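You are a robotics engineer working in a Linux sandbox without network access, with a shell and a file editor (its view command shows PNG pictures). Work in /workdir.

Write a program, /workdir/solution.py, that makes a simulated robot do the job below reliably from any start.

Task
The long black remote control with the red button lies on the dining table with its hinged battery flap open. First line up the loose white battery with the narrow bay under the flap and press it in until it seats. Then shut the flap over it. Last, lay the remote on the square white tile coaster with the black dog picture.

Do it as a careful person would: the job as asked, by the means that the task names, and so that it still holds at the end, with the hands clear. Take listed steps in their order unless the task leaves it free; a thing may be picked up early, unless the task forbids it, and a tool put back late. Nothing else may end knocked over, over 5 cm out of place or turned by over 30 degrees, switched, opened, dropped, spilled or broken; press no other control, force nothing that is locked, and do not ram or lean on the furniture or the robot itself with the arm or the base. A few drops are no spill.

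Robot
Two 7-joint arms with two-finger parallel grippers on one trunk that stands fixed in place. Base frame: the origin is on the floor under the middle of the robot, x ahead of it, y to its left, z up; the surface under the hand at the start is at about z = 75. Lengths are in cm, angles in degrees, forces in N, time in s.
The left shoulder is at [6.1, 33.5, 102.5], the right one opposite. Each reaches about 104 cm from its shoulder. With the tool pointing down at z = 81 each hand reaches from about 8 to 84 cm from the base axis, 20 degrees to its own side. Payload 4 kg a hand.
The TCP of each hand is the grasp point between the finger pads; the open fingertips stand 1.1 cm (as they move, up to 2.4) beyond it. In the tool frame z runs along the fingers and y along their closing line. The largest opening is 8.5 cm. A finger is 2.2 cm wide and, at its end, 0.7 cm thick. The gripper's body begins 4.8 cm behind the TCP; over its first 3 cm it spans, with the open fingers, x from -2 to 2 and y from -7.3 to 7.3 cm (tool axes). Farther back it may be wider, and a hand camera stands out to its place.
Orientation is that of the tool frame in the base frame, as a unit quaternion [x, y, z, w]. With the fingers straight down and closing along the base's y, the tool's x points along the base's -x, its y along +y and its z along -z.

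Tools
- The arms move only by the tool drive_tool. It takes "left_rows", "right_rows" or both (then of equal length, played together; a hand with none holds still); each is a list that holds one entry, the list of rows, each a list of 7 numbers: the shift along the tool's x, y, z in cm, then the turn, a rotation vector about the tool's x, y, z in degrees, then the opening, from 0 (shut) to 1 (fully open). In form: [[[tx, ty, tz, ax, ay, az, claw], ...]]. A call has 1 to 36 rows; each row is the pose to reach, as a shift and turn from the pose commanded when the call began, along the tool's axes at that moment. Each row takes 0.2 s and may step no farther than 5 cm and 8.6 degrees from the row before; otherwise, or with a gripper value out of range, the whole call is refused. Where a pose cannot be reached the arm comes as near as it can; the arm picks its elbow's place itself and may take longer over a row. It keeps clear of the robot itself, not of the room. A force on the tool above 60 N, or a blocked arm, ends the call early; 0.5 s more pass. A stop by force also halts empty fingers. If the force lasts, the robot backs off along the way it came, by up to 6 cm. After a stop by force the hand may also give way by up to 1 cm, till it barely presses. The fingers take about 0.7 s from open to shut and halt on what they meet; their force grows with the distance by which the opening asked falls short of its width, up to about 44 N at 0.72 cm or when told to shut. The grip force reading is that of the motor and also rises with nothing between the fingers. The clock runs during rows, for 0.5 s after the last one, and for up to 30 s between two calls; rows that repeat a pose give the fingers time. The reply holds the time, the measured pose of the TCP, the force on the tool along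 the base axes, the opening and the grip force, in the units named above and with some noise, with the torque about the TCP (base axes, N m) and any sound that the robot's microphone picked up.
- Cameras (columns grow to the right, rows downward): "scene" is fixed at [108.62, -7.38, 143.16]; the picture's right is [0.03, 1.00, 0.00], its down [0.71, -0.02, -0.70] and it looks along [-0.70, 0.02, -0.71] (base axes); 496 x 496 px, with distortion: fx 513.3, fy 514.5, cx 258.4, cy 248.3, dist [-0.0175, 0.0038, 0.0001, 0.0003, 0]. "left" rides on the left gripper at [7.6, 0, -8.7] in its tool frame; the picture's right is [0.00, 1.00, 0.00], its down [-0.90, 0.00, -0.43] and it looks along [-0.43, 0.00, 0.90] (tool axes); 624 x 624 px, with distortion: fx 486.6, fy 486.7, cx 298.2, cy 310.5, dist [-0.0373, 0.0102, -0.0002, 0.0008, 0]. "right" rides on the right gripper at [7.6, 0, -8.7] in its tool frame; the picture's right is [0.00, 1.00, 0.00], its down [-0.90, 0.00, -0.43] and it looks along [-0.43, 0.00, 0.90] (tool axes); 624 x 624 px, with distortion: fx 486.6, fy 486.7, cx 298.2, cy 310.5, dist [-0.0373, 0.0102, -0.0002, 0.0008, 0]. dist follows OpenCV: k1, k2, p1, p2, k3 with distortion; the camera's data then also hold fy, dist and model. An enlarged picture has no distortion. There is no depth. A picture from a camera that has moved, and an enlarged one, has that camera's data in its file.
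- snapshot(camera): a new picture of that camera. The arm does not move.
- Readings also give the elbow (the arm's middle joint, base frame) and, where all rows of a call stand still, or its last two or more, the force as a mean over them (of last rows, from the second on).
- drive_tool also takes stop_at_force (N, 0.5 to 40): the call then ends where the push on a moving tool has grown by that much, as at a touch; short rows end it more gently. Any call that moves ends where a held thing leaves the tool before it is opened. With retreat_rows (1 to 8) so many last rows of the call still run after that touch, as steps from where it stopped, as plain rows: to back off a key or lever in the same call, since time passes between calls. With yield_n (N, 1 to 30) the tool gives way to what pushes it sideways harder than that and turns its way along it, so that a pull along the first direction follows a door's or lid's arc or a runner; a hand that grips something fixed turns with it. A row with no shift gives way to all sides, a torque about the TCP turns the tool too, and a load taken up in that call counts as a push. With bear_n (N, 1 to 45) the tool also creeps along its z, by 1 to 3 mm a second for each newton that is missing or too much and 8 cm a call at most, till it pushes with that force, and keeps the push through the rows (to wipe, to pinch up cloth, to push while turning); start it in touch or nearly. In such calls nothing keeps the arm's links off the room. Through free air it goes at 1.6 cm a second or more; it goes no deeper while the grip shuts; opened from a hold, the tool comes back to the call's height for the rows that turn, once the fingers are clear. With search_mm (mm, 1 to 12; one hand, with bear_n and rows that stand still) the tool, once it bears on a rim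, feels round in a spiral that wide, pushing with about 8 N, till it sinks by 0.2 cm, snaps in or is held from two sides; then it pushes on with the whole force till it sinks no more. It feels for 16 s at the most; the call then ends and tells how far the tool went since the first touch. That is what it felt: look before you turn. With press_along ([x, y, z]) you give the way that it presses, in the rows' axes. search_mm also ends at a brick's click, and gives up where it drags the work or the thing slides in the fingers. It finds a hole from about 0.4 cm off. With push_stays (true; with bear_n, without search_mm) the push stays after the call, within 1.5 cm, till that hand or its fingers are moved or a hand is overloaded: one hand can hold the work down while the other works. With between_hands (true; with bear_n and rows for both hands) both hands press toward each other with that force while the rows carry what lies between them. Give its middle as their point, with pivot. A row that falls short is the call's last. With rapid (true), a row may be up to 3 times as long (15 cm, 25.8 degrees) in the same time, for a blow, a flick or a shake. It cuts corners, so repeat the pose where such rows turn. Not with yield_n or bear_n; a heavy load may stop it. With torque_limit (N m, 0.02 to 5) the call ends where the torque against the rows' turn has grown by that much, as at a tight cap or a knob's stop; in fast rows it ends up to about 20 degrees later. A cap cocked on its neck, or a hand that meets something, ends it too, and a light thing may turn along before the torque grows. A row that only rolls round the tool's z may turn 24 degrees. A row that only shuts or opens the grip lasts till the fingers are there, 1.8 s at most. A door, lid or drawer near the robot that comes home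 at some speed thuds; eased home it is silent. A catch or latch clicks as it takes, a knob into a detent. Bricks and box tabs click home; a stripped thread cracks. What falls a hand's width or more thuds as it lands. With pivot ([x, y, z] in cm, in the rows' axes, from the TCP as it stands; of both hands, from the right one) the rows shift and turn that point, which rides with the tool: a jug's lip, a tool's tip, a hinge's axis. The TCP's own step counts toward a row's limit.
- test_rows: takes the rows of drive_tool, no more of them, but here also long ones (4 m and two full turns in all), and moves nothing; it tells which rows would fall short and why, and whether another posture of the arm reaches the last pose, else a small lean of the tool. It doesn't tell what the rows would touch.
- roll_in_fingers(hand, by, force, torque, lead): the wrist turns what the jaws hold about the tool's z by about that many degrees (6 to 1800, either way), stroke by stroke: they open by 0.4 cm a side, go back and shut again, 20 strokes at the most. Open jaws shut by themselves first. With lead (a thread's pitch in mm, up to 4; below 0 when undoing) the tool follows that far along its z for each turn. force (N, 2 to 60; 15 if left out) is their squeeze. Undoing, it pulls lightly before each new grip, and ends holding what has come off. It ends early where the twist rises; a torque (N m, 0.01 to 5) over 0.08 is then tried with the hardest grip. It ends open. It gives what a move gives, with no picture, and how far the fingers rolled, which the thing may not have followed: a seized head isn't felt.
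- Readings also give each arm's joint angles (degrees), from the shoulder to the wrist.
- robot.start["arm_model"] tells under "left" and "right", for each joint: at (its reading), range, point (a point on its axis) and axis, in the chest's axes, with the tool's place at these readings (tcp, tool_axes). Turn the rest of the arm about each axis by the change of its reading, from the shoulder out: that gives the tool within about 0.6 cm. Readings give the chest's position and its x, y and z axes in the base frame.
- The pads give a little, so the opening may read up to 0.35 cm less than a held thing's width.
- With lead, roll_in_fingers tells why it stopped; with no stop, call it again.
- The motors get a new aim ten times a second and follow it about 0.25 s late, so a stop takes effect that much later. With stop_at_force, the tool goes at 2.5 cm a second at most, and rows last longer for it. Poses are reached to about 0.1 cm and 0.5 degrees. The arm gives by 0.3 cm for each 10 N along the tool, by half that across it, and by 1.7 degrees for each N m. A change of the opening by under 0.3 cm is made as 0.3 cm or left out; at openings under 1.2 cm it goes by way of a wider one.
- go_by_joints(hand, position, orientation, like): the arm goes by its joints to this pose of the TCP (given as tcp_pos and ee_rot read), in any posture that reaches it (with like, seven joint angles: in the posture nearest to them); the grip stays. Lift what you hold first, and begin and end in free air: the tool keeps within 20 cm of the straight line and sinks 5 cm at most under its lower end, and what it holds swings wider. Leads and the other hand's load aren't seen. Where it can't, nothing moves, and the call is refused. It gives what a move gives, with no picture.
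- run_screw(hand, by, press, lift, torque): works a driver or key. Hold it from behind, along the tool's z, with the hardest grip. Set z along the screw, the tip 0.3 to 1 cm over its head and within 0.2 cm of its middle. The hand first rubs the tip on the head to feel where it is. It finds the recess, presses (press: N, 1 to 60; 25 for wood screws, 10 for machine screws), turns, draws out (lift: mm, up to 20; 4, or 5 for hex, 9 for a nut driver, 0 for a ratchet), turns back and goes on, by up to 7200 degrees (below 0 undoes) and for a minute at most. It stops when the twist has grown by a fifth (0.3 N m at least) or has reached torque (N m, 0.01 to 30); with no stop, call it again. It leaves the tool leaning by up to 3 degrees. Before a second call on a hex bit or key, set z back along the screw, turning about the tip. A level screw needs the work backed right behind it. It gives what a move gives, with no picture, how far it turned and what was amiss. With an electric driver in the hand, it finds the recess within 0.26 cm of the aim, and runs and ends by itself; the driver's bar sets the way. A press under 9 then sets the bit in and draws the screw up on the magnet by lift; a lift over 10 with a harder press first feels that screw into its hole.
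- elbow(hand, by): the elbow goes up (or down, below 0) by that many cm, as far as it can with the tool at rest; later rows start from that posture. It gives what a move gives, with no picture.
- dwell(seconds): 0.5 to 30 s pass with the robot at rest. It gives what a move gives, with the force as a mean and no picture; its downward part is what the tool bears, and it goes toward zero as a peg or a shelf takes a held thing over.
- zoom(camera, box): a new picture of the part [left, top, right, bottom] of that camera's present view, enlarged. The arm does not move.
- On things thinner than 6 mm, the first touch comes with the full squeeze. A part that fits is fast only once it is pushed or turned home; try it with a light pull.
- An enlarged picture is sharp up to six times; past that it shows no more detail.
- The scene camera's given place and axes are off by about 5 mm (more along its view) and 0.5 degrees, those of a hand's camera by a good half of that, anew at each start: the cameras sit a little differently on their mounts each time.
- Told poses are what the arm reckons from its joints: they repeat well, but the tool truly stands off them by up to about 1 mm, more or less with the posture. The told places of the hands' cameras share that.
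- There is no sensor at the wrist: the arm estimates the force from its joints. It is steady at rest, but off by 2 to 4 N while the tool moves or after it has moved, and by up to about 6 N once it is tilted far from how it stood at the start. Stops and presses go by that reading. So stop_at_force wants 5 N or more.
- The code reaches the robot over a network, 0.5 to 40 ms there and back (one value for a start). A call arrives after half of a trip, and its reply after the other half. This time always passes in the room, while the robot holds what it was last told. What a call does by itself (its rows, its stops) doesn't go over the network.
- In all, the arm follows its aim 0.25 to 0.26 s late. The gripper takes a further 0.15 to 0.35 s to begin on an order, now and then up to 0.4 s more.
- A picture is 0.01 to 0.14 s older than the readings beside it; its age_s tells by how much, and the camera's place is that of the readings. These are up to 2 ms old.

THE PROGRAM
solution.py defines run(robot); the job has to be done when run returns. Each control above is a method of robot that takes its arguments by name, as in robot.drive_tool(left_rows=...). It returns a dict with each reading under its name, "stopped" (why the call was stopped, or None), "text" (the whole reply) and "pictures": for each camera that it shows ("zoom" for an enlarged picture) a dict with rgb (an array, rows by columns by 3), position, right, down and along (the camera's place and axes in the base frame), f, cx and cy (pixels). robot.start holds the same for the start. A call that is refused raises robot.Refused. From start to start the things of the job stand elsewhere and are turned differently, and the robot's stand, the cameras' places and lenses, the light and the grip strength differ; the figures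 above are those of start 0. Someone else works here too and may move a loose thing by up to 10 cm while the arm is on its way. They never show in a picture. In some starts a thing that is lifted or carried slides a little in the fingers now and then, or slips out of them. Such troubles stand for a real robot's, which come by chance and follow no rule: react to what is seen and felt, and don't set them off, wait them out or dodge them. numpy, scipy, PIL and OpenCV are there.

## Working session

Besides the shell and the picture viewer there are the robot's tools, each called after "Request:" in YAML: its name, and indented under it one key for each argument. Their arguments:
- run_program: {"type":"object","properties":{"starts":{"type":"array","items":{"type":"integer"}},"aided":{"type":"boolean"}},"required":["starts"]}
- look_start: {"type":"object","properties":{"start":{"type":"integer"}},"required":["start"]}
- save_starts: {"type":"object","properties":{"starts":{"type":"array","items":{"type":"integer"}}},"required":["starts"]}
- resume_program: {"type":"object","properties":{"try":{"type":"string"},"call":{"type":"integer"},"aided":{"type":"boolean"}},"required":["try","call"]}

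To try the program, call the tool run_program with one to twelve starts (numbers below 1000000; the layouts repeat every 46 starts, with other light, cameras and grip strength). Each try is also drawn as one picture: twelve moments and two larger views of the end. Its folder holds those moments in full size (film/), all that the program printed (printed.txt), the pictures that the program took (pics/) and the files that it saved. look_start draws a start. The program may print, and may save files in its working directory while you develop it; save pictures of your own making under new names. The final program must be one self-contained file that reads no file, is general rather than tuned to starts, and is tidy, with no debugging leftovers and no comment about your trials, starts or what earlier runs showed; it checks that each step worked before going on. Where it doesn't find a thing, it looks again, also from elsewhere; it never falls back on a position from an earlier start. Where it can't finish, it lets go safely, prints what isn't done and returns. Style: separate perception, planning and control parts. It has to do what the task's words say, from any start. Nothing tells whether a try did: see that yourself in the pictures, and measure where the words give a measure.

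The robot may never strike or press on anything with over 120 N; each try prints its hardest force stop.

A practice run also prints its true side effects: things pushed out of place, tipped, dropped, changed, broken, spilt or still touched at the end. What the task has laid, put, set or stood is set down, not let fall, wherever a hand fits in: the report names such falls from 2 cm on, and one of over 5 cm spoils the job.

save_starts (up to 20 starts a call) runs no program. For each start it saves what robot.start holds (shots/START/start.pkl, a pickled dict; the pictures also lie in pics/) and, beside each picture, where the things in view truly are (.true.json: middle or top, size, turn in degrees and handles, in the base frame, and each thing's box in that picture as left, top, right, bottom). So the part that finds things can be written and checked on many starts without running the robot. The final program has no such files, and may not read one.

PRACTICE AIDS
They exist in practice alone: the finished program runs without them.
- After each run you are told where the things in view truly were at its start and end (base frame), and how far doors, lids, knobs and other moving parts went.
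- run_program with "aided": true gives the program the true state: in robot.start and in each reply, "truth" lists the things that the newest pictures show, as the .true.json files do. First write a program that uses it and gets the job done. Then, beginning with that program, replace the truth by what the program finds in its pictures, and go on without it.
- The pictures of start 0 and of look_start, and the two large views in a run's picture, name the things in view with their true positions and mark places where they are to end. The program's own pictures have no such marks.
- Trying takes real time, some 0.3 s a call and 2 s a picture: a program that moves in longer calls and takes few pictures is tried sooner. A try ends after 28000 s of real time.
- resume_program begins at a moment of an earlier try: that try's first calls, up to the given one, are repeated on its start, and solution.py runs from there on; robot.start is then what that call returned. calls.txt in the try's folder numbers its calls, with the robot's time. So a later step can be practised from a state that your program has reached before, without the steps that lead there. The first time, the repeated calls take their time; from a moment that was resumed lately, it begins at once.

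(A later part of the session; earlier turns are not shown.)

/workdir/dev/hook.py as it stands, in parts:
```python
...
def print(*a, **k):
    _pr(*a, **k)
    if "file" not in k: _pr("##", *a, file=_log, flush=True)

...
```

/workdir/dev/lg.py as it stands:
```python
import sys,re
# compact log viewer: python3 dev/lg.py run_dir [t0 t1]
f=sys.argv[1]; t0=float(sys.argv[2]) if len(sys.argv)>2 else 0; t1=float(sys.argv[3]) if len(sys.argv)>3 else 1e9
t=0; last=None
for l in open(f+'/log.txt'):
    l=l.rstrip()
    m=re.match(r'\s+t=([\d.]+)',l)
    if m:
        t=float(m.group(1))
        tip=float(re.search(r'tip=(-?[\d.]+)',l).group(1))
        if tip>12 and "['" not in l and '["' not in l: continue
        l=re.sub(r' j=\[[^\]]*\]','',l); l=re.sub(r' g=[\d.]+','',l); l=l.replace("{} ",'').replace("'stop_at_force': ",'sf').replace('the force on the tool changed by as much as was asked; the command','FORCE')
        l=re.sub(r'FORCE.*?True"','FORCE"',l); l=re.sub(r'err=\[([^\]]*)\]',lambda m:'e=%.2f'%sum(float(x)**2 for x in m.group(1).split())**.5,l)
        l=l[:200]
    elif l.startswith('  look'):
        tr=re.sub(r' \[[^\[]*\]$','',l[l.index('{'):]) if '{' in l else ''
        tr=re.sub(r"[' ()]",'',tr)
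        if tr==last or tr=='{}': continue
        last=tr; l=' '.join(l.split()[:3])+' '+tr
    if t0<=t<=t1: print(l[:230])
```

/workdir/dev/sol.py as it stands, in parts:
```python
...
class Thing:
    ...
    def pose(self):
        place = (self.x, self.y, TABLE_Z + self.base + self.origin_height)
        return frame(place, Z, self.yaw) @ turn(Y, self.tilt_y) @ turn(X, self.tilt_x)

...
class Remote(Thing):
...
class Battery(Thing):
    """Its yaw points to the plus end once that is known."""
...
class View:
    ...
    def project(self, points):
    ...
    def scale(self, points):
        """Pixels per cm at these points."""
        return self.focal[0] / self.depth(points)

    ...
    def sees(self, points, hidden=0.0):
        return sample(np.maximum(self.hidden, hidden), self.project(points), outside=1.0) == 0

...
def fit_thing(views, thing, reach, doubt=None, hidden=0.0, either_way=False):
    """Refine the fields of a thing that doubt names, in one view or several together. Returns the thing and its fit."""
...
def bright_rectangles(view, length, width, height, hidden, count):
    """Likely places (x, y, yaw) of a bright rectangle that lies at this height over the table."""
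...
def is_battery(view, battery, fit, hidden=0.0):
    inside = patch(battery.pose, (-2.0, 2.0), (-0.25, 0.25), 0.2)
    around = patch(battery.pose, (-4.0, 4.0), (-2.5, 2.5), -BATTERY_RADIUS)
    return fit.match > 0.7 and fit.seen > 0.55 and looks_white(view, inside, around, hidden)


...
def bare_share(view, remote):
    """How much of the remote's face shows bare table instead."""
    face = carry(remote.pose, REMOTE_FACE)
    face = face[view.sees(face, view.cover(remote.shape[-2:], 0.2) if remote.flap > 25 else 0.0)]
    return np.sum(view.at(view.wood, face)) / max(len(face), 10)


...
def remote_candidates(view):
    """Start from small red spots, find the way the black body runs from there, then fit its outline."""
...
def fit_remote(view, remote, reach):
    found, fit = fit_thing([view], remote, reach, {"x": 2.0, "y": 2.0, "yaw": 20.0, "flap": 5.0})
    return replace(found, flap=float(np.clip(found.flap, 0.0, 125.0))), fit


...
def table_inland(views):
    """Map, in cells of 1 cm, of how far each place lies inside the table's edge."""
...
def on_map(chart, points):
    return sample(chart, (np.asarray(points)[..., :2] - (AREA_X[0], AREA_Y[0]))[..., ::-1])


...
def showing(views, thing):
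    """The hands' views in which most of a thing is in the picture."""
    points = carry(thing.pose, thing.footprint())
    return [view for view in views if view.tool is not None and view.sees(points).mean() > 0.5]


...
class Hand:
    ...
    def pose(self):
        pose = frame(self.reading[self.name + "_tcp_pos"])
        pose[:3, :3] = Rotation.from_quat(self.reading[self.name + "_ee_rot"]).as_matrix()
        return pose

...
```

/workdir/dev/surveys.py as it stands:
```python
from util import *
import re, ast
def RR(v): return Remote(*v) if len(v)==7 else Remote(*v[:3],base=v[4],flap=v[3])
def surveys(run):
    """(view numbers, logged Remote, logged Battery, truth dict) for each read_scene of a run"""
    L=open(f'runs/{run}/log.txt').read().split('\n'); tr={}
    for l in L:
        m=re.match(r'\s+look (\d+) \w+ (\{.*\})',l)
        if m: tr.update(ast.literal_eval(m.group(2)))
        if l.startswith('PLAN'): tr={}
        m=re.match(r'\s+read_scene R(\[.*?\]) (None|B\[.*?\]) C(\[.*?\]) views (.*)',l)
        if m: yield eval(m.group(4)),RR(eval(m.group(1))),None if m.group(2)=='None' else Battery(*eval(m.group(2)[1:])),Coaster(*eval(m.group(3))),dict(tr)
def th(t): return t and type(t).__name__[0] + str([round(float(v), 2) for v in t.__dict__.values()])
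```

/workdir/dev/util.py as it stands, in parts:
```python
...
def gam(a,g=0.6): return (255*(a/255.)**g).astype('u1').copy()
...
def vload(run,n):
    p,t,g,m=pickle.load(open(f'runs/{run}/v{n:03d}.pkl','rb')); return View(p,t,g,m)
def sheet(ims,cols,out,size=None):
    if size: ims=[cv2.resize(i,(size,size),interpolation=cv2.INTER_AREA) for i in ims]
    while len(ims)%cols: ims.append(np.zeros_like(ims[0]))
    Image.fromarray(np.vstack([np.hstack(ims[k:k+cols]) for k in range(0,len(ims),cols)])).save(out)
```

View /workdir/runs/020_start9/film.png

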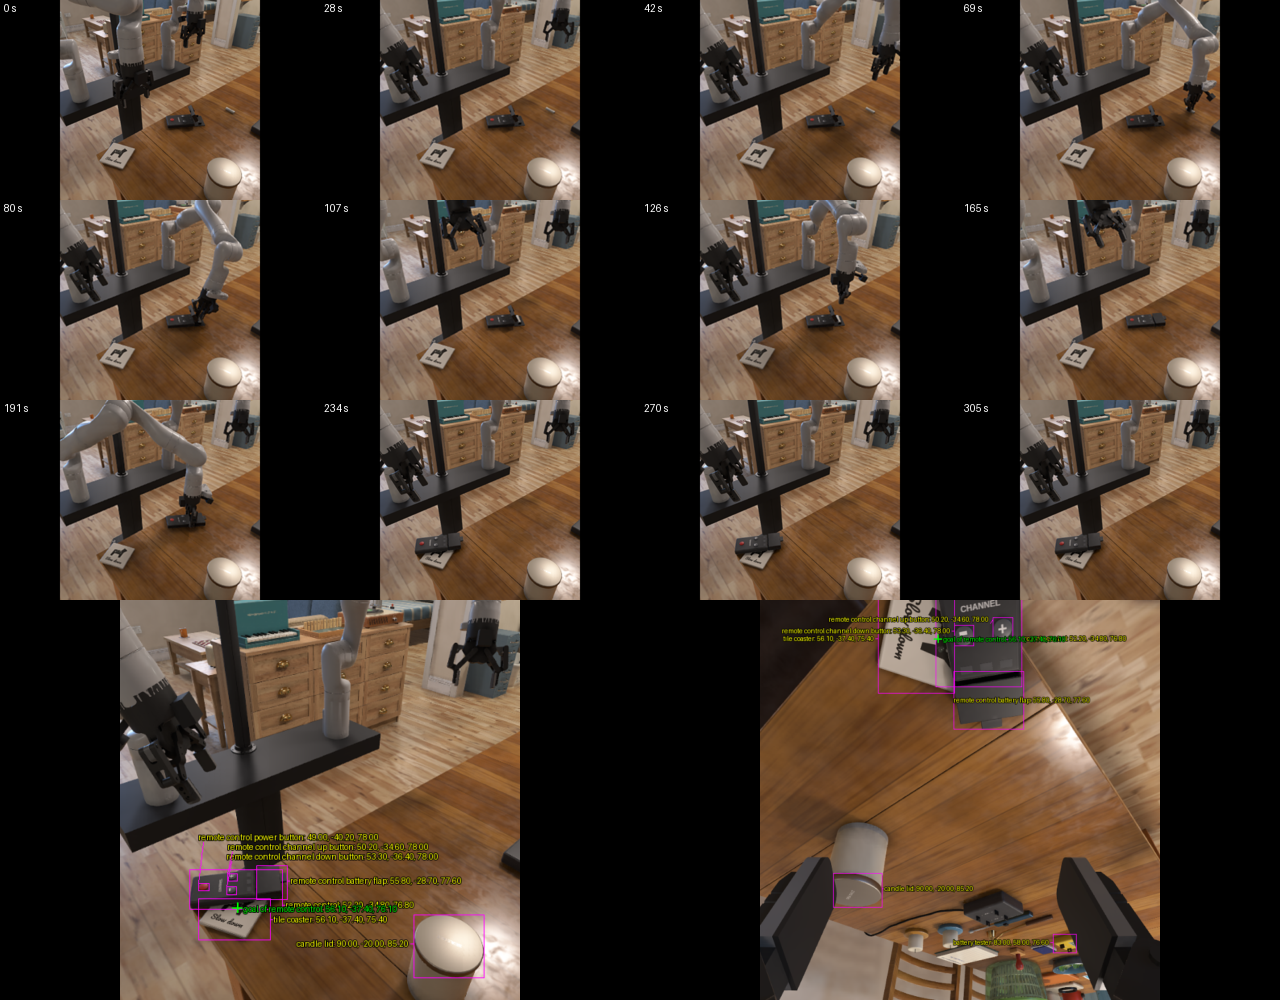

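```bash
cd /workdir && cat > dev/t_last.py <<'E'
from surveys import *
def last_views(run,k=9):
    ns=sorted(int(p[-7:-4]) for p in glob.glob(f'runs/{run}/v*.pkl')); return [vload(run,n) for n in ns[-k:]]
if __name__=='__main__':
    vs=last_views('020_start9'); R=Remote(52.2,-34.8,150,0.8,flap=0)
    ims=[]
    for v in vs:
        im=gam(v.rgb); ims.append(im)
        print([(th(t),round(f.match,2),round(f.seen,2)) for t,f in remote_candidates(v)], 'true fit',[(th(t),round(f.match,2),round(f.seen,2),round(bare_share(v,t),2)) for t,f in [fit_remote(v,R,1.2)]] if v.sees(R.pose[None,:3,3])[0] else None)
    print('inland',on_map(table_inland(vs),R.pose[:3,3]))
    sheet(ims,5,'dev/o.png',300)
E
python3 dev/t_last.py; python3 dev/lg.py runs/020_start22 130 330 | cut -c1-230 | grep -vE "^look" | head -60
```

```text
[] true fit None
[] true fit None
[] true fit None
[] true fit None
[] true fit None
[] true fit None
[('R[52.08, -34.6, 149.75, 0.0, 0.0, 0.0, 7.8]', 0.63, 1.0), ('R[52.08, -34.57, 149.99, 0.0, 0.0, 0.0, 1.9]', 0.66, 1.0)] true fit [('R[52.36, -34.47, 150.58, 0.8, 0.0, 0.0, 0.0]', 0.56, 1.0, np.float32(0.0))]
[] true fit [('R[52.37, -34.77, 150.02, 0.8, 0.0, 0.0, 0.0]', 0.61, 0.64, np.float32(0.0))]
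[('R[51.06, -34.53, 149.09, 0.0, 0.0, 0.0, 0.0]', 0.56, 1.0)] true fit [('R[51.73, -34.9, 149.34, 0.8, 0.0, 0.0, 0.0]', 0.61, 1.0, np.float32(0.0))]
inland -4.225243221779527
  t=131.1 l n=5 {sf8} p=[67.96, 14.94, 77.79] e=0.08 0.3 F=[-0.4, -0.6, -0.3] gap=2.83 tip=0.44
  t=133.1 l n=9 {sf6} p=[67.97, 14.96, 77.35] e=0.56 0.2 F=[-1.6, 0.5, 1.8] gap=2.83 tip=0.00 ["stopped in row 7 (left hand): FORCEed pose now lies on the row's line, as far along as the tool got"]
  t=134.3 l n=3 p=[68.11, 14.92, 77.8] e=0.09 0.5 F=[-0.3, 0.6, -0.2] gap=2.83 tip=0.45
  t=135.6 l n=2 p=[68.11, 14.93, 77.79] e=0.01 0.6 F=[-1.3, 0.2, -1.2] gap=1.4 tip=0.36
  t=139.7 l n=17 p=[58.64, 5.63, 80.93] e=0.11 0.3 F=[0.8, -0.8, 1.2] gap=1.4 tip=3.23
## TEST ('dropbat', (0.7, 0, 1.8))
    battery_in_hand [-0.09  0.    2.12] pitch 0.0 m0.98 s0.48
    refind_remote 21 R[60.99, -3.19, 195.51, 0.0, 0.0, 0.0, 117.24] m0.63 s0.39
  t=141.8 l n=5 {sf8} p=[58.64, 3.14, 79.93] e=0.06 0.3 F=[-0.2, -0.3, -0.6] gap=1.4 tip=2.23
  t=143.3 l n=2 p=[58.64, 3.15, 79.94] e=0.01 0.0 F=[-0.1, -0.2, -0.2] gap=1.79 tip=2.21
## Trouble: test drop.
  t=146.9 l n=15 {sf15} p=[58.23, 4.6, 85.77] e=0.05 0.0 F=[1.1, -1.1, -0.3] gap=1.79 tip=8.04
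    read_scene R[61.16, -3.05, 195.65, 0.0, 0.0, 0.0, 117.44] B[59.48, 1.48, 16.05, 0.73, 0.0, 1.18] C[56.4, -42.88, 30.58, 0.0, 0.0, 0.0] views [22, 23, 24, 25, 26]
## Moving the battery with the left hand.
PLAN left ('battery', 0, 0, np.float64(-15.0)) B[59.0, 17.0, 0.0, 0.0, 15.0, 0.0] [[59.4, 2.0, 78.5], [59.4, 2.0, 82.0], [59.2, 9.5, 82.0], [59.0, 17.0, 82.0], [59.0, 17.0, 77.8]]
  t=202.7 l n=24 p=[58.8, 4.28, 87.09] e=0.13 0.2 F=[-0.2, 0.1, 1.2] gap=2.76 tip=9.28
    refind_battery 27 B[59.77, 1.44, 17.19, 0.73, 0.0, 1.18] m0.97 s1.00
  t=204.9 l n=8 p=[59.49, 2.63, 80.91] e=0.03 0.3 F=[0.1, -0.2, 0.5] gap=2.76 tip=3.10
    refind_battery 28 B[59.84, 1.42, 17.32, 0.73, 0.0, 1.18] m0.85 s1.00
  t=207.5 l n=10 {sf8} p=[59.72, 2.01, 78.87] e=0.06 0.4 F=[0.7, -0.7, 1.8] gap=2.76 tip=1.05
  t=209.5 l n=7 {sf6} p=[59.8, 1.9, 78.6] e=0.43 0.3 F=[0.3, 1.3, 6.0] gap=2.79 tip=0.78
  t=210.9 l n=2 p=[59.84, 1.82, 78.97] e=0.38 0.3 F=[-0.3, -0.6, 7.0] gap=0.4 tip=1.39
  t=212.3 l n=2 p=[59.83, 1.85, 78.97] e=0.03 0.2 F=[-1.0, -0.7, 0.8] gap=2.79 tip=1.14
  t=214.7 l n=9 p=[59.66, 2.63, 81.88] e=0.02 0.0 F=[0.3, 0.0, -0.5] gap=2.79 tip=4.05
  t=216.8 l n=8 p=[59.33, 4.19, 87.69] e=0.05 0.0 F=[0.2, -0.1, -0.4] gap=2.79 tip=9.86
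## Trouble: the grip on the battery missed.
    read_scene R[61.72, -4.57, 196.49, 0.0, 0.0, 0.0, 123.69] B[60.25, 0.14, 19.7, 0.61, 0.0, 3.14] C[56.4, -42.88, 30.61, 0.0, 0.0, 0.0] views [29, 30, 31, 32, 33]
## Moving the battery with the left hand.
PLAN left ('battery', 0, 20, np.float64(-15.0)) B[59.0, 15.0, 30.0, 0.0, 15.0, 0.0] [[59.7, 0.5, 78.3], [59.7, 0.5, 81.8], [59.2, 7.6, 81.8], [58.6, 14.8, 81.8], [58.6, 14.8, 77.7]]
  t=277.8 l n=24 p=[56.52, 1.69, 86.49] e=0.10 0.4 F=[0.3, 0.9, 1.7] gap=2.83 tip=8.60
    refind_battery 34 B[60.16, -0.02, 22.67, 0.61, 0.0, 3.14] m0.97 s1.00
  t=280.0 l n=8 p=[58.76, 0.64, 80.6] e=0.06 0.7 F=[-0.3, -1.6, 1.0] gap=2.83 tip=2.71
    refind_battery 35 B[60.22, -0.01, 22.77, 0.61, 0.0, 3.14] m0.97 s1.00
  t=282.6 l n=10 {sf8} p=[59.53, 0.28, 78.73] e=0.13 0.6 F=[-0.6, 1.1, 4.3] gap=2.83 tip=0.84
  t=284.4 l n=8 {sf6} p=[59.69, 0.28, 78.73] e=0.75 0.3 F=[0.1, 0.0, 3.8] gap=2.89 tip=0.83 ["stopped in row 6 (left hand): FORCEed pose now lies on the row's line, as far along as the tool got"]
  t=285.9 l n=2 p=[59.67, 0.22, 79.12] e=0.40 0.2 F=[-0.4, -0.7, 6.3] gap=0.36 tip=1.48
  t=286.9 l n=2 p=[59.49, 0.3, 78.97] e=0.25 0.6 F=[0.8, -0.3, 0.0] gap=2.76 tip=1.08
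  t=289.2 l n=9 p=[58.47, 0.66, 81.78] e=0.06 0.0 F=[0.1, -0.5, -0.4] gap=2.76 tip=3.89
  t=291.3 l n=8 p=[56.29, 1.29, 87.32] e=0.06 0.3 F=[-0.4, -1.0, -0.6] gap=2.76 tip=9.43
## Trouble: the grip on the battery missed.
    read_scene R[62.29, -5.9, 196.6, 0.0, 0.0, 0.0, 122.65] B[60.9, -1.05, 25.26, 0.51, 0.0, 3.28] C[56.36, -43.3, 31.06, 0.0, 0.0, 0.0] views [36, 37, 38, 39, 40]
## Moving the battery with the left hand.
PLAN left ('battery', 0, 0, np.float64(-15.0)) B[61.0, 15.0, 30.0, 0.0, 15.0, 0.0] [[60.8, -0.5, 78.3], [60.8, -0.5, 81.8], [60.9, 7.3, 81.8], [61.0, 15.0, 81.8], [61.0, 15.0, 77.8]]
```

View /workdir/dev/o.png

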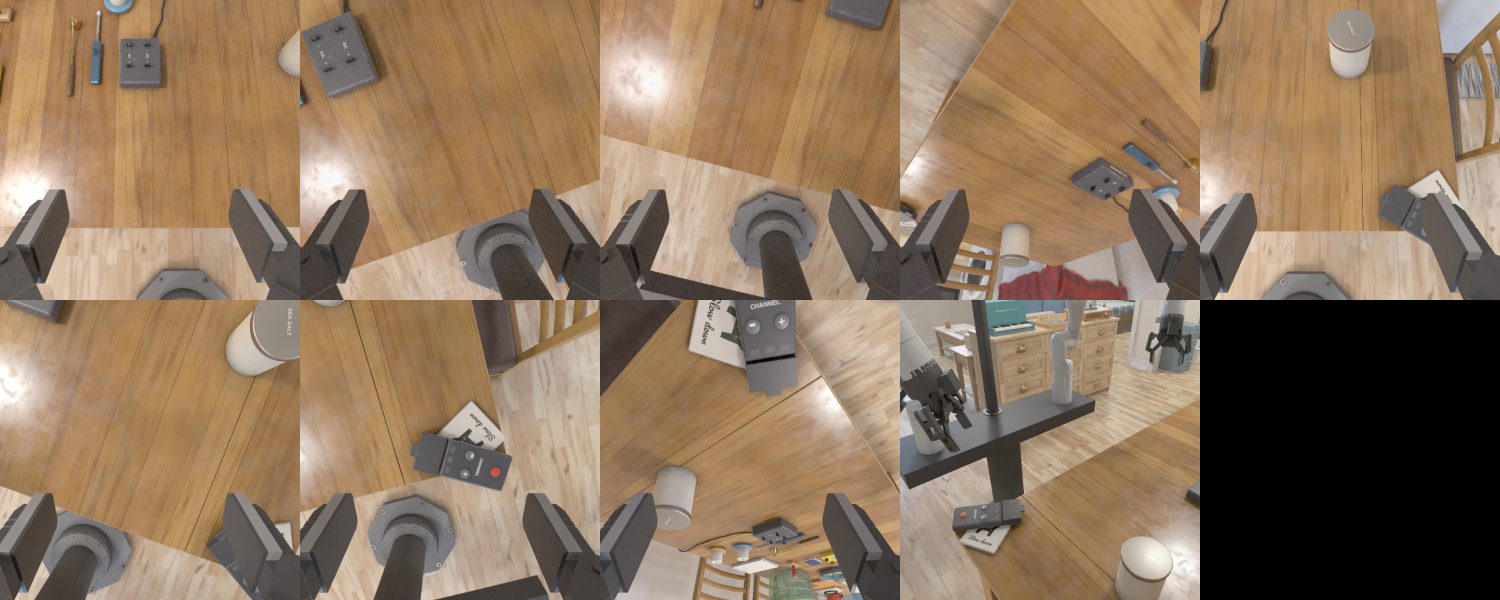

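```bash
cd /workdir && grep -E "read_scene|PLAN|##|look [0-9]+ .*attery" runs/020_start22/log.txt | cut -c1-250 | awk '/look/{l=$0;next} /read_scene/{print l} {print}' | sed -n 12,48p | sed -e "s/'oaster[^)]*)//" | cut -c1-200; cat > dev/t_23.py <<'E'
from t_last import *
vs=last_views('020_start23'); R=Remote(63.2,8.1,-166,flap=120); B=Battery(61.7,14.2,-166,1.1)
ims=[]
for v in vs:
    p=B.pose[:3,3]
    if not v.sees(p[None])[0]: continue
    c=v.project(p); h=7*v.scale(p)
    M=np.array([[120/h,0,120-c[0]*120/h],[0,120/h,120-c[1]*120/h]])
    ims.append(gam(cv2.warpAffine(v.rgb,M,(240,240),flags=cv2.INTER_CUBIC)))
    t,f=fit_thing([v],B,0.6); 
    print(th(t),round(f.match,2),round(f.seen,2),is_battery(v,t,f),[np.round(r,1).tolist() for r in bright_rectangles(v,4.9,1.4,0.7,0.0,5)])
t,f=fit_thing(showing(vs,B),B,0.8,{"x": 2.0, "y": 2.0, "yaw": 15.0, "base": 1.0, "tilt_y": 5.0}); print(th(t),f.match)
sheet(ims,6,'dev/o.png')
E
python3 dev/t_23.py
```

```text
    read_scene R[61.16, -3.05, 195.65, 0.0, 0.0, 0.0, 117.44] B[59.48, 1.48, 16.05, 0.73, 0.0, 1.18] C[56.4, -42.88, 30.58, 0.0, 0.0, 0.0] views [22, 23, 24, 25, 26]
## Moving the battery with the left hand.
PLAN left ('battery', 0, 0, np.float64(-15.0)) B[59.0, 17.0, 0.0, 0.0, 15.0, 0.0] [[59.4, 2.0, 78.5], [59.4, 2.0, 82.0], [59.2, 9.5, 82.0], [59.0, 17.0, 82.0], [59.0, 17.0, 77.8]]
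## Trouble: the grip on the battery missed.
  look 31 right {'ontrol': ([61.5, -4.8, 76.0], -164.0, 0), 'y flap': 125.0, , 'attery': ([60.1, -0.2, 76.1], -156.0, 105)} [ 7.69 -0.   -8.7 ]
    read_scene R[61.72, -4.57, 196.49, 0.0, 0.0, 0.0, 123.69] B[60.25, 0.14, 19.7, 0.61, 0.0, 3.14] C[56.4, -42.88, 30.61, 0.0, 0.0, 0.0] views [29, 30, 31, 32, 33]
## Moving the battery with the left hand.
PLAN left ('battery', 0, 20, np.float64(-15.0)) B[59.0, 15.0, 30.0, 0.0, 15.0, 0.0] [[59.7, 0.5, 78.3], [59.7, 0.5, 81.8], [59.2, 7.6, 81.8], [58.6, 14.8, 81.8], [58.6, 14.8, 77.7]]
## Trouble: the grip on the battery missed.
  look 38 right {'ontrol': ([62.2, -6.0, 76.0], -164.0, 0), 'y flap': 125.0, , 'attery': ([60.7, -1.3, 76.1], -151.0, 96)} [ 7.72 -0.01 -8.71]
    read_scene R[62.29, -5.9, 196.6, 0.0, 0.0, 0.0, 122.65] B[60.9, -1.05, 25.26, 0.51, 0.0, 3.28] C[56.36, -43.3, 31.06, 0.0, 0.0, 0.0] views [36, 37, 38, 39, 40]
## Moving the battery with the left hand.
PLAN left ('battery', 0, 0, np.float64(-15.0)) B[61.0, 15.0, 30.0, 0.0, 15.0, 0.0] [[60.8, -0.5, 78.3], [60.8, -0.5, 81.8], [60.9, 7.3, 81.8], [61.0, 15.0, 81.8], [61.0, 15.0, 77.8]]
## Trouble: the grip on the battery missed.
  look 45 right {'ontrol': ([62.6, -7.2, 76.0], -163.0, 0), 'y flap': 125.0, , 'attery': ([61.1, -2.2, 76.1], -151.0, 73)} [ 7.73 -0.03 -8.7 ]
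    read_scene R[62.74, -7.08, 196.86, 0.0, 0.0, 0.0, 122.55] B[61.2, -2.03, 27.99, 0.5, 0.0, 1.06] C[56.4, -42.87, 30.59, 0.0, 0.0, 0.0] views [43, 44, 45, 46, 47]
## Moving the battery with the right hand.
PLAN right ('battery', 0, 0, np.float64(-15.0)) B[57.0, 11.0, 30.0, 0.0, 15.0, 0.0] [[61.0, -1.5, 78.3], [61.0, -1.5, 81.8], [58.6, 6.0, 81.8], [57.0, 11.0, 81.8], [57.0, 11.0, 77.8]]
## Trouble: the grip on the battery missed.
  look 52 left {'ontrol': ([63.0, -8.2, 76.0], -163.0, 0), 'y flap': 125.0, , 'attery': ([61.5, -3.3, 76.1], -150.0, 84)} [ 7.65  0.02 -8.58]
    read_scene R[63.09, -8.05, 197.31, 0.0, 0.0, 0.0, 122.77] B[61.58, -3.1, 28.67, 0.51, 0.0, -0.14] C[56.4, -42.87, 30.59, 0.0, 0.0, 0.0] views [50, 51, 52, 53, 54]
## Moving the battery with the right hand.
PLAN right ('battery', 0, 20, np.float64(-15.0)) B[63.0, 13.0, 30.0, 0.0, 15.0, 0.0] [[60.9, -2.9, 78.1], [60.9, -2.9, 81.6], [61.8, 4.9, 81.6], [62.6, 12.8, 81.6], [62.6, 12.8, 77.7]]
## Trouble: the right hand did not get to its place.
  look 60 left {'ontrol': ([63.5, -8.9, 76.0], -163.0, 0), 'y flap': 125.0, , 'attery': ([61.8, -3.8, 76.1], -149.0, 64)} [ 7.61  0.01 -8.59]
    read_scene R[63.62, -8.78, 197.53, 0.0, 0.0, 0.0, 122.91] B[62.0, -3.62, 29.58, 0.45, 0.0, -0.7] C[56.4, -42.88, 30.58, 0.0, 0.0, 0.0] views [57, 58, 59, 60, 61]
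## Moving the battery with the left hand.
PLAN left ('battery', 180, 0, np.float64(-15.0)) B[57.0, 15.0, 90.0, 0.0, 15.0, 0.0] [[61.7, -3.2, 78.2], [61.7, -3.2, 81.7], [59.4, 5.9, 81.7], [57.0, 15.0, 81.7], [57.0, 15.0, 77.8]]
  look 67 right {'ontrol': ([61.9, -9.8, 76.0], -177.0, 0), 'y flap': 125.0, , 'attery': ([57.0, 14.7, 75.7], -90.0, 72)} [ 7.59 -0.04 -8.72]
    read_scene R[62.07, -9.74, 183.32, 0.0, 0.0, 0.0, 122.8] B[56.78, 14.55, 89.7, 0.0, 0.0, 0.0] C[56.41, -42.88, 30.56, 0.0, 0.0, 0.0] views [64, 65, 66, 67, 68]
## Putting the battery into the bay with the left hand.
PLAN left ('battery', 180, 0, 0) None [[57.0, 14.7, 77.8], [57.0, 14.7, 79.3], [58.8, 8.5, 80.0], [61.5, -0.8, 80.9], [61.5, -0.8, 80.9], [61.7, -3.0, 78.1]]
  look 82 right {'ontrol': ([61.9, -9.8, 76.0], -177.0, 0), 'y flap': 125.0, , 'attery': ([61.5, -3.5, 76.1], -177.0, 57)} [ 7.6  -0.01 -8.74]
    read_scene R[61.97, -9.75, 183.62, 0.0, 0.0, 0.0, 122.75] None C[56.4, -42.88, 30.57, 0.0, 0.0, 0.0] views [79, 80, 81, 82, 83]
PLAN right ('press', -90) -90 [[62.1, -11.7, 88.2], [62.1, -11.7, 83.2], [61.7, -4.8, 83.4], [61.5, -2.7, 79.7], [61.6, -3.4, 79.2], [61.6, -3.4, 87.4]]
## Shutting the flap with the right hand.
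  look 88 left {'ontrol': ([61.9, -9.8, 76.0], -177.0, 0), 'y flap': -0.0, , 'attery': ([61.6, -3.5, 76.1], -177.0, 57)} [ 7.63  0.04 -8.62]
B[61.74, 14.19, -166.05, 1.1, 0.0, 0.0] 0.82 1.0 True [[62.0, 14.2, 15.0], [91.0, 30.2, 0.0], [93.8, 30.0, 0.0], [61.8, 9.0, 22.5], [65.0, 5.0, 15.0]]
B[61.72, 14.15, -165.41, 1.1, 0.0, 0.0] 0.97 1.0 True [[61.5, 14.5, 15.0], [63.0, 11.8, 0.0], [60.0, 11.0, 30.0], [61.8, -19.5, 165.0], [54.8, 5.0, 90.0]]
B[61.78, 14.26, -166.34, 1.1, 0.0, 0.0] 0.88 1.0 True [[61.8, 13.8, 15.0], [40.8, 21.8, 120.0], [64.8, 4.5, 7.5], [54.8, 11.0, 82.5], [54.8, 8.2, 97.5]]
B[61.69, 14.42, -167.36, 1.1, 0.0, 0.0] 0.97 1.0 True [[62.2, 13.2, 7.5], [91.0, 30.0, 0.0], [94.8, -57.8, 112.5], [54.0, 17.2, 97.5], [94.0, 30.0, 0.0]]
B[61.54, 14.42, -165.08, 1.1, 0.0, 0.0] 0.53 1.0 False [[61.2, 15.2, 15.0], [61.5, -19.2, 172.5], [59.2, -18.8, 165.0], [54.8, -3.2, 90.0], [64.5, 6.2, 22.5]]
B[61.06, 13.69, -166.74, 1.1, 0.0, 0.0] 0.91 1.0 True [[60.5, 12.8, 15.0], [61.0, -21.0, 172.5], [58.5, -20.5, 165.0], [65.0, 7.2, 90.0], [39.8, -46.0, 0.0]]
B[61.7, 14.19, -165.85, 0.94, 0.0, 1.2] 0.7776062481930883
```

View /workdir/dev/o.png

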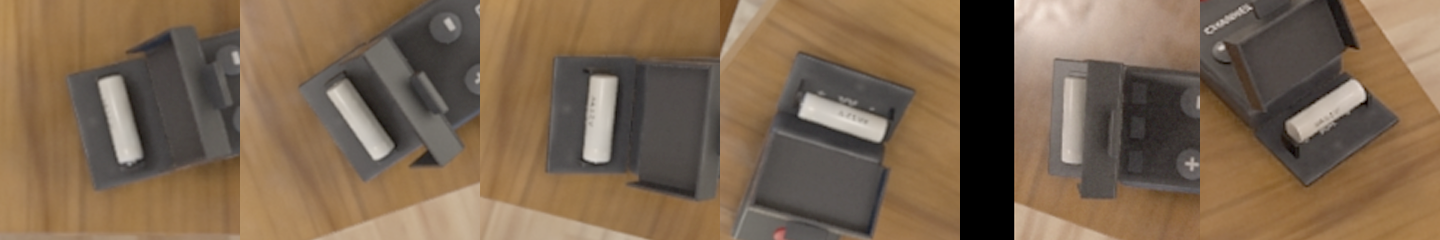

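```bash
cd /workdir && grep -A12 "Pressing the battery home" runs/020_start15/log.txt | cut -c1-260 | sed -e "s/ j=\[[^]]*\]//" | head -9; grep -B14 "Shutting the flap" runs/020_start31/log.txt | head -0; python3 dev/lg.py runs/020_start31 0 400 | grep -A26 "Putting the battery" | cut -c1-200; grep -h "go_by\|TEST" -A4 runs/020_start31/log.txt | cut -c1-250
```

```text
## Pressing the battery home.
  t=125.2 r n=8 {'stop_at_force': 8} p=[58.15, 1.13, 80.63] err=[ 0.01 -0.02  0.01] 0.5 F=[-1.3, 0.3, 0.7] gap=0.0 g=36.1 tip=3.20 
  t=127.6 r n=14 {'stop_at_force': 6} p=[58.23, 1.22, 79.78] err=[0.08 0.09 0.95] 0.0 F=[-3.0, 0.3, 0.9] gap=0.0 g=36.4 tip=2.35 ["stopped in row 10 (right hand): the force on the tool changed by as much as was asked; the command
  t=131.7 r n=24 {'stop_at_force': 18} p=[58.2, 1.19, 79.21] err=[-0.03 -0.03  2.23] 0.4 F=[-1.5, 0.4, 0.0] gap=0.0 g=36.5 tip=1.78 ['heard: snap', "stopped in row 18 (right hand): the force on the tool changed by as much as was 
  t=134.0 r n=9 {} p=[58.22, 1.11, 87.4] err=[ 0.08 -0.04 -0.02] 0.4 F=[1.6, 1.8, 1.1] gap=0.0 g=36.0 tip=9.97 
  look 21 right {'ontrol': ([63.1, -2.7, 76.0], -129.0, 0), 'y flap': 118.0, 'oaster': ([59.6, -23.2, 75.4], 123.0, 0), 'attery': ([58.2, 1.3, 76.1], -128.0, 34)} [ 7.68  0.06 -8.73]
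    refind_remote 21 R[63.18, -2.72, 231.36, 0.0, 0.0, 0.0, 115.71] m0.93 s0.63
## Shutting the flap with the right hand.
  t=136.4 r n=9 {} p=[64.78, -3.93, 87.35] err=[ 0.04  0.04 -0.05] 0.5 F=[0.0, 0.7, 0.6] gap=0.0 g=36.0 tip=9.92 
## Putting the battery into the bay with the left hand.
PLAN left ('battery', 180, 0, 0) None [[73.1, 14.9, 77.8], [73.1, 14.9, 79.3], [69.3, 12.8, 80.1], [65.5, 10.7, 80.9], [65.5, 10.7, 80.9], [64.4, 8.8, 78.1]]
  t=134.7 l n=5 p=[73.03, 14.9, 86.84] e=0.07 0.1 F=[-2.5, 0.1, 1.3] gap=2.85 tip=9.50
    refind_battery 17 B[73.04, 14.98, 179.8, 0.0, 0.0, 0.0] m0.97 s1.00
  t=136.8 l n=8 p=[73.08, 14.99, 80.34] e=0.05 0.2 F=[-0.6, -0.1, 1.6] gap=2.85 tip=3.00
    refind_battery 18 B[73.04, 14.97, 179.87, 0.0, 0.0, 0.0] m0.97 s1.00
    nub_contrast 0.103
  t=139.4 l n=10 {sf8} p=[73.03, 14.94, 78.19] e=0.04 0.3 F=[-1.4, 0.5, 0.6] gap=2.85 tip=0.85
  t=140.9 l n=5 {sf8} p=[73.06, 14.95, 77.89] e=0.08 0.2 F=[-1.6, 0.3, 2.0] gap=2.85 tip=0.55
  t=143.0 l n=9 {sf6} p=[73.08, 14.98, 77.37] e=0.48 0.1 F=[-2.5, -0.2, 2.7] gap=2.85 tip=0.03 ["stopped in row 8 (left hand): FORCEed pose now lies on the row's line, as far along as the tool got"]
  t=144.1 l n=3 p=[73.1, 15.0, 77.82] e=0.07 0.2 F=[-1.2, -1.6, -0.3] gap=2.85 tip=0.48
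  t=145.6 l n=2 p=[73.09, 15.0, 77.81] e=0.01 0.0 F=[-1.4, -1.5, -0.2] gap=1.41 tip=0.39
  t=149.2 l n=15 p=[65.48, 10.66, 80.99] e=0.04 0.3 F=[-1.6, 0.2, 1.6] gap=1.41 tip=3.29
look 21 left {ontrol:[61.1,3.1,76.0],150.0,0,yflap:118.1,oaster:[73.8,-18.1,75.4],-37.0,0,attery:[65.2,10.2,79.0],150.0,15}
    battery_in_hand [-0.03  0.    2.12] pitch 0.0 m0.88 s0.49
    refind_remote 21 R[61.08, 3.1, 150.31, 0.0, 0.0, 0.0, 119.24] m0.63 s0.45
  t=151.0 l n=4 {sf8} p=[64.52, 9.27, 80.16] e=0.09 0.4 F=[-1.8, 0.9, 0.4] gap=1.41 tip=2.46
look 22 left {ontrol:[61.1,3.1,76.0],150.0,0,yflap:118.1,oaster:[73.8,-18.1,75.4],-37.0,0,attery:[64.2,8.8,78.2],150.0,15}
    battery_in_hand [-0.04  0.    2.12] pitch 0.0 m0.98 s0.50
    refind_remote 22 R[61.1, 3.13, 150.28, 0.0, 0.0, 0.0, 119.3] m0.82 s0.46
  t=152.3 l n=3 {sf8} p=[64.54, 8.94, 79.63] e=0.07 0.3 F=[-4.0, 0.1, 2.3] gap=1.41 tip=1.93
  t=155.4 l n=13 {sf6} p=[64.63, 8.97, 78.59] e=0.57 0.2 F=[-3.1, 1.6, 7.3] gap=1.41 tip=0.90
  t=159.1 l n=24 {sf16} p=[64.66, 8.95, 78.1] e=2.11 0.4 F=[-2.1, 0.5, 0.3] gap=1.41 tip=0.40 ['heard: snap', "stopped in row 16 (left hand): FORCEed pose now lies on the row's line, as far along as t
  t=160.4 l n=2 p=[64.66, 8.96, 78.11] e=0.01 0.6 F=[-2.3, 1.2, 2.8] gap=2.0 tip=0.36
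  t=162.5 l n=8 p=[64.97, 9.57, 81.0] e=0.10 0.0 F=[-2.0, 0.4, -0.9] gap=2.0 tip=3.25
  t=164.4 l n=7 p=[65.75, 10.98, 86.8] e=0.07 0.0 F=[-1.5, -0.8, 1.8] gap=2.0 tip=9.05
look 23 left {ontrol:[61.2,3.1,76.0],150.0,0,yflap:125.0,oaster:[73.8,-18.1,75.4],-37.0,0,attery:[64.4,8.6,76.1],150.0,14}
## TEST ('twist',)
  t=93.2 l n=9 {} p=[56.12, -0.32, 109.97] err=[ 0.14  0.08 -0.03] 0.0 F=[-1.7, -0.3, 1.6] gap=8.51 g=0.1 tip=33.62 j=[58, 53, 51, 27, -9, 108, -86] 
  t=98.1 l n=3 {} p=[55.03, 17.95, 115.0] err=[ 0.03 -0.05  0.  ] 0.3 F=[-2.1, 0.8, 0.4] gap=8.51 g=0.0 tip=38.64 j=[23, 4, -4, 96, 22, 48, -37] 
  look 12 left {'ontrol': ([61.1, 3.1, 76.0], 150.0, 0), 'y flap': 118.1, 'oaster': ([73.8, -18.1, 75.4], -37.0, 0), 'attery': ([73.1, 15.0, 75.7], 180.0, 0)} [ 7.5  -0.01 -8.67]
  t=103.4 l n=24 {} p=[54.08, 37.19, 104.54] err=[0.03 0.1  0.04] 0.3 F=[-3.2, 1.5, 0.2] gap=8.51 g=0.2 tip=28.28 j=[-7, 19, 14, 87, -25, 71, -96] 
```

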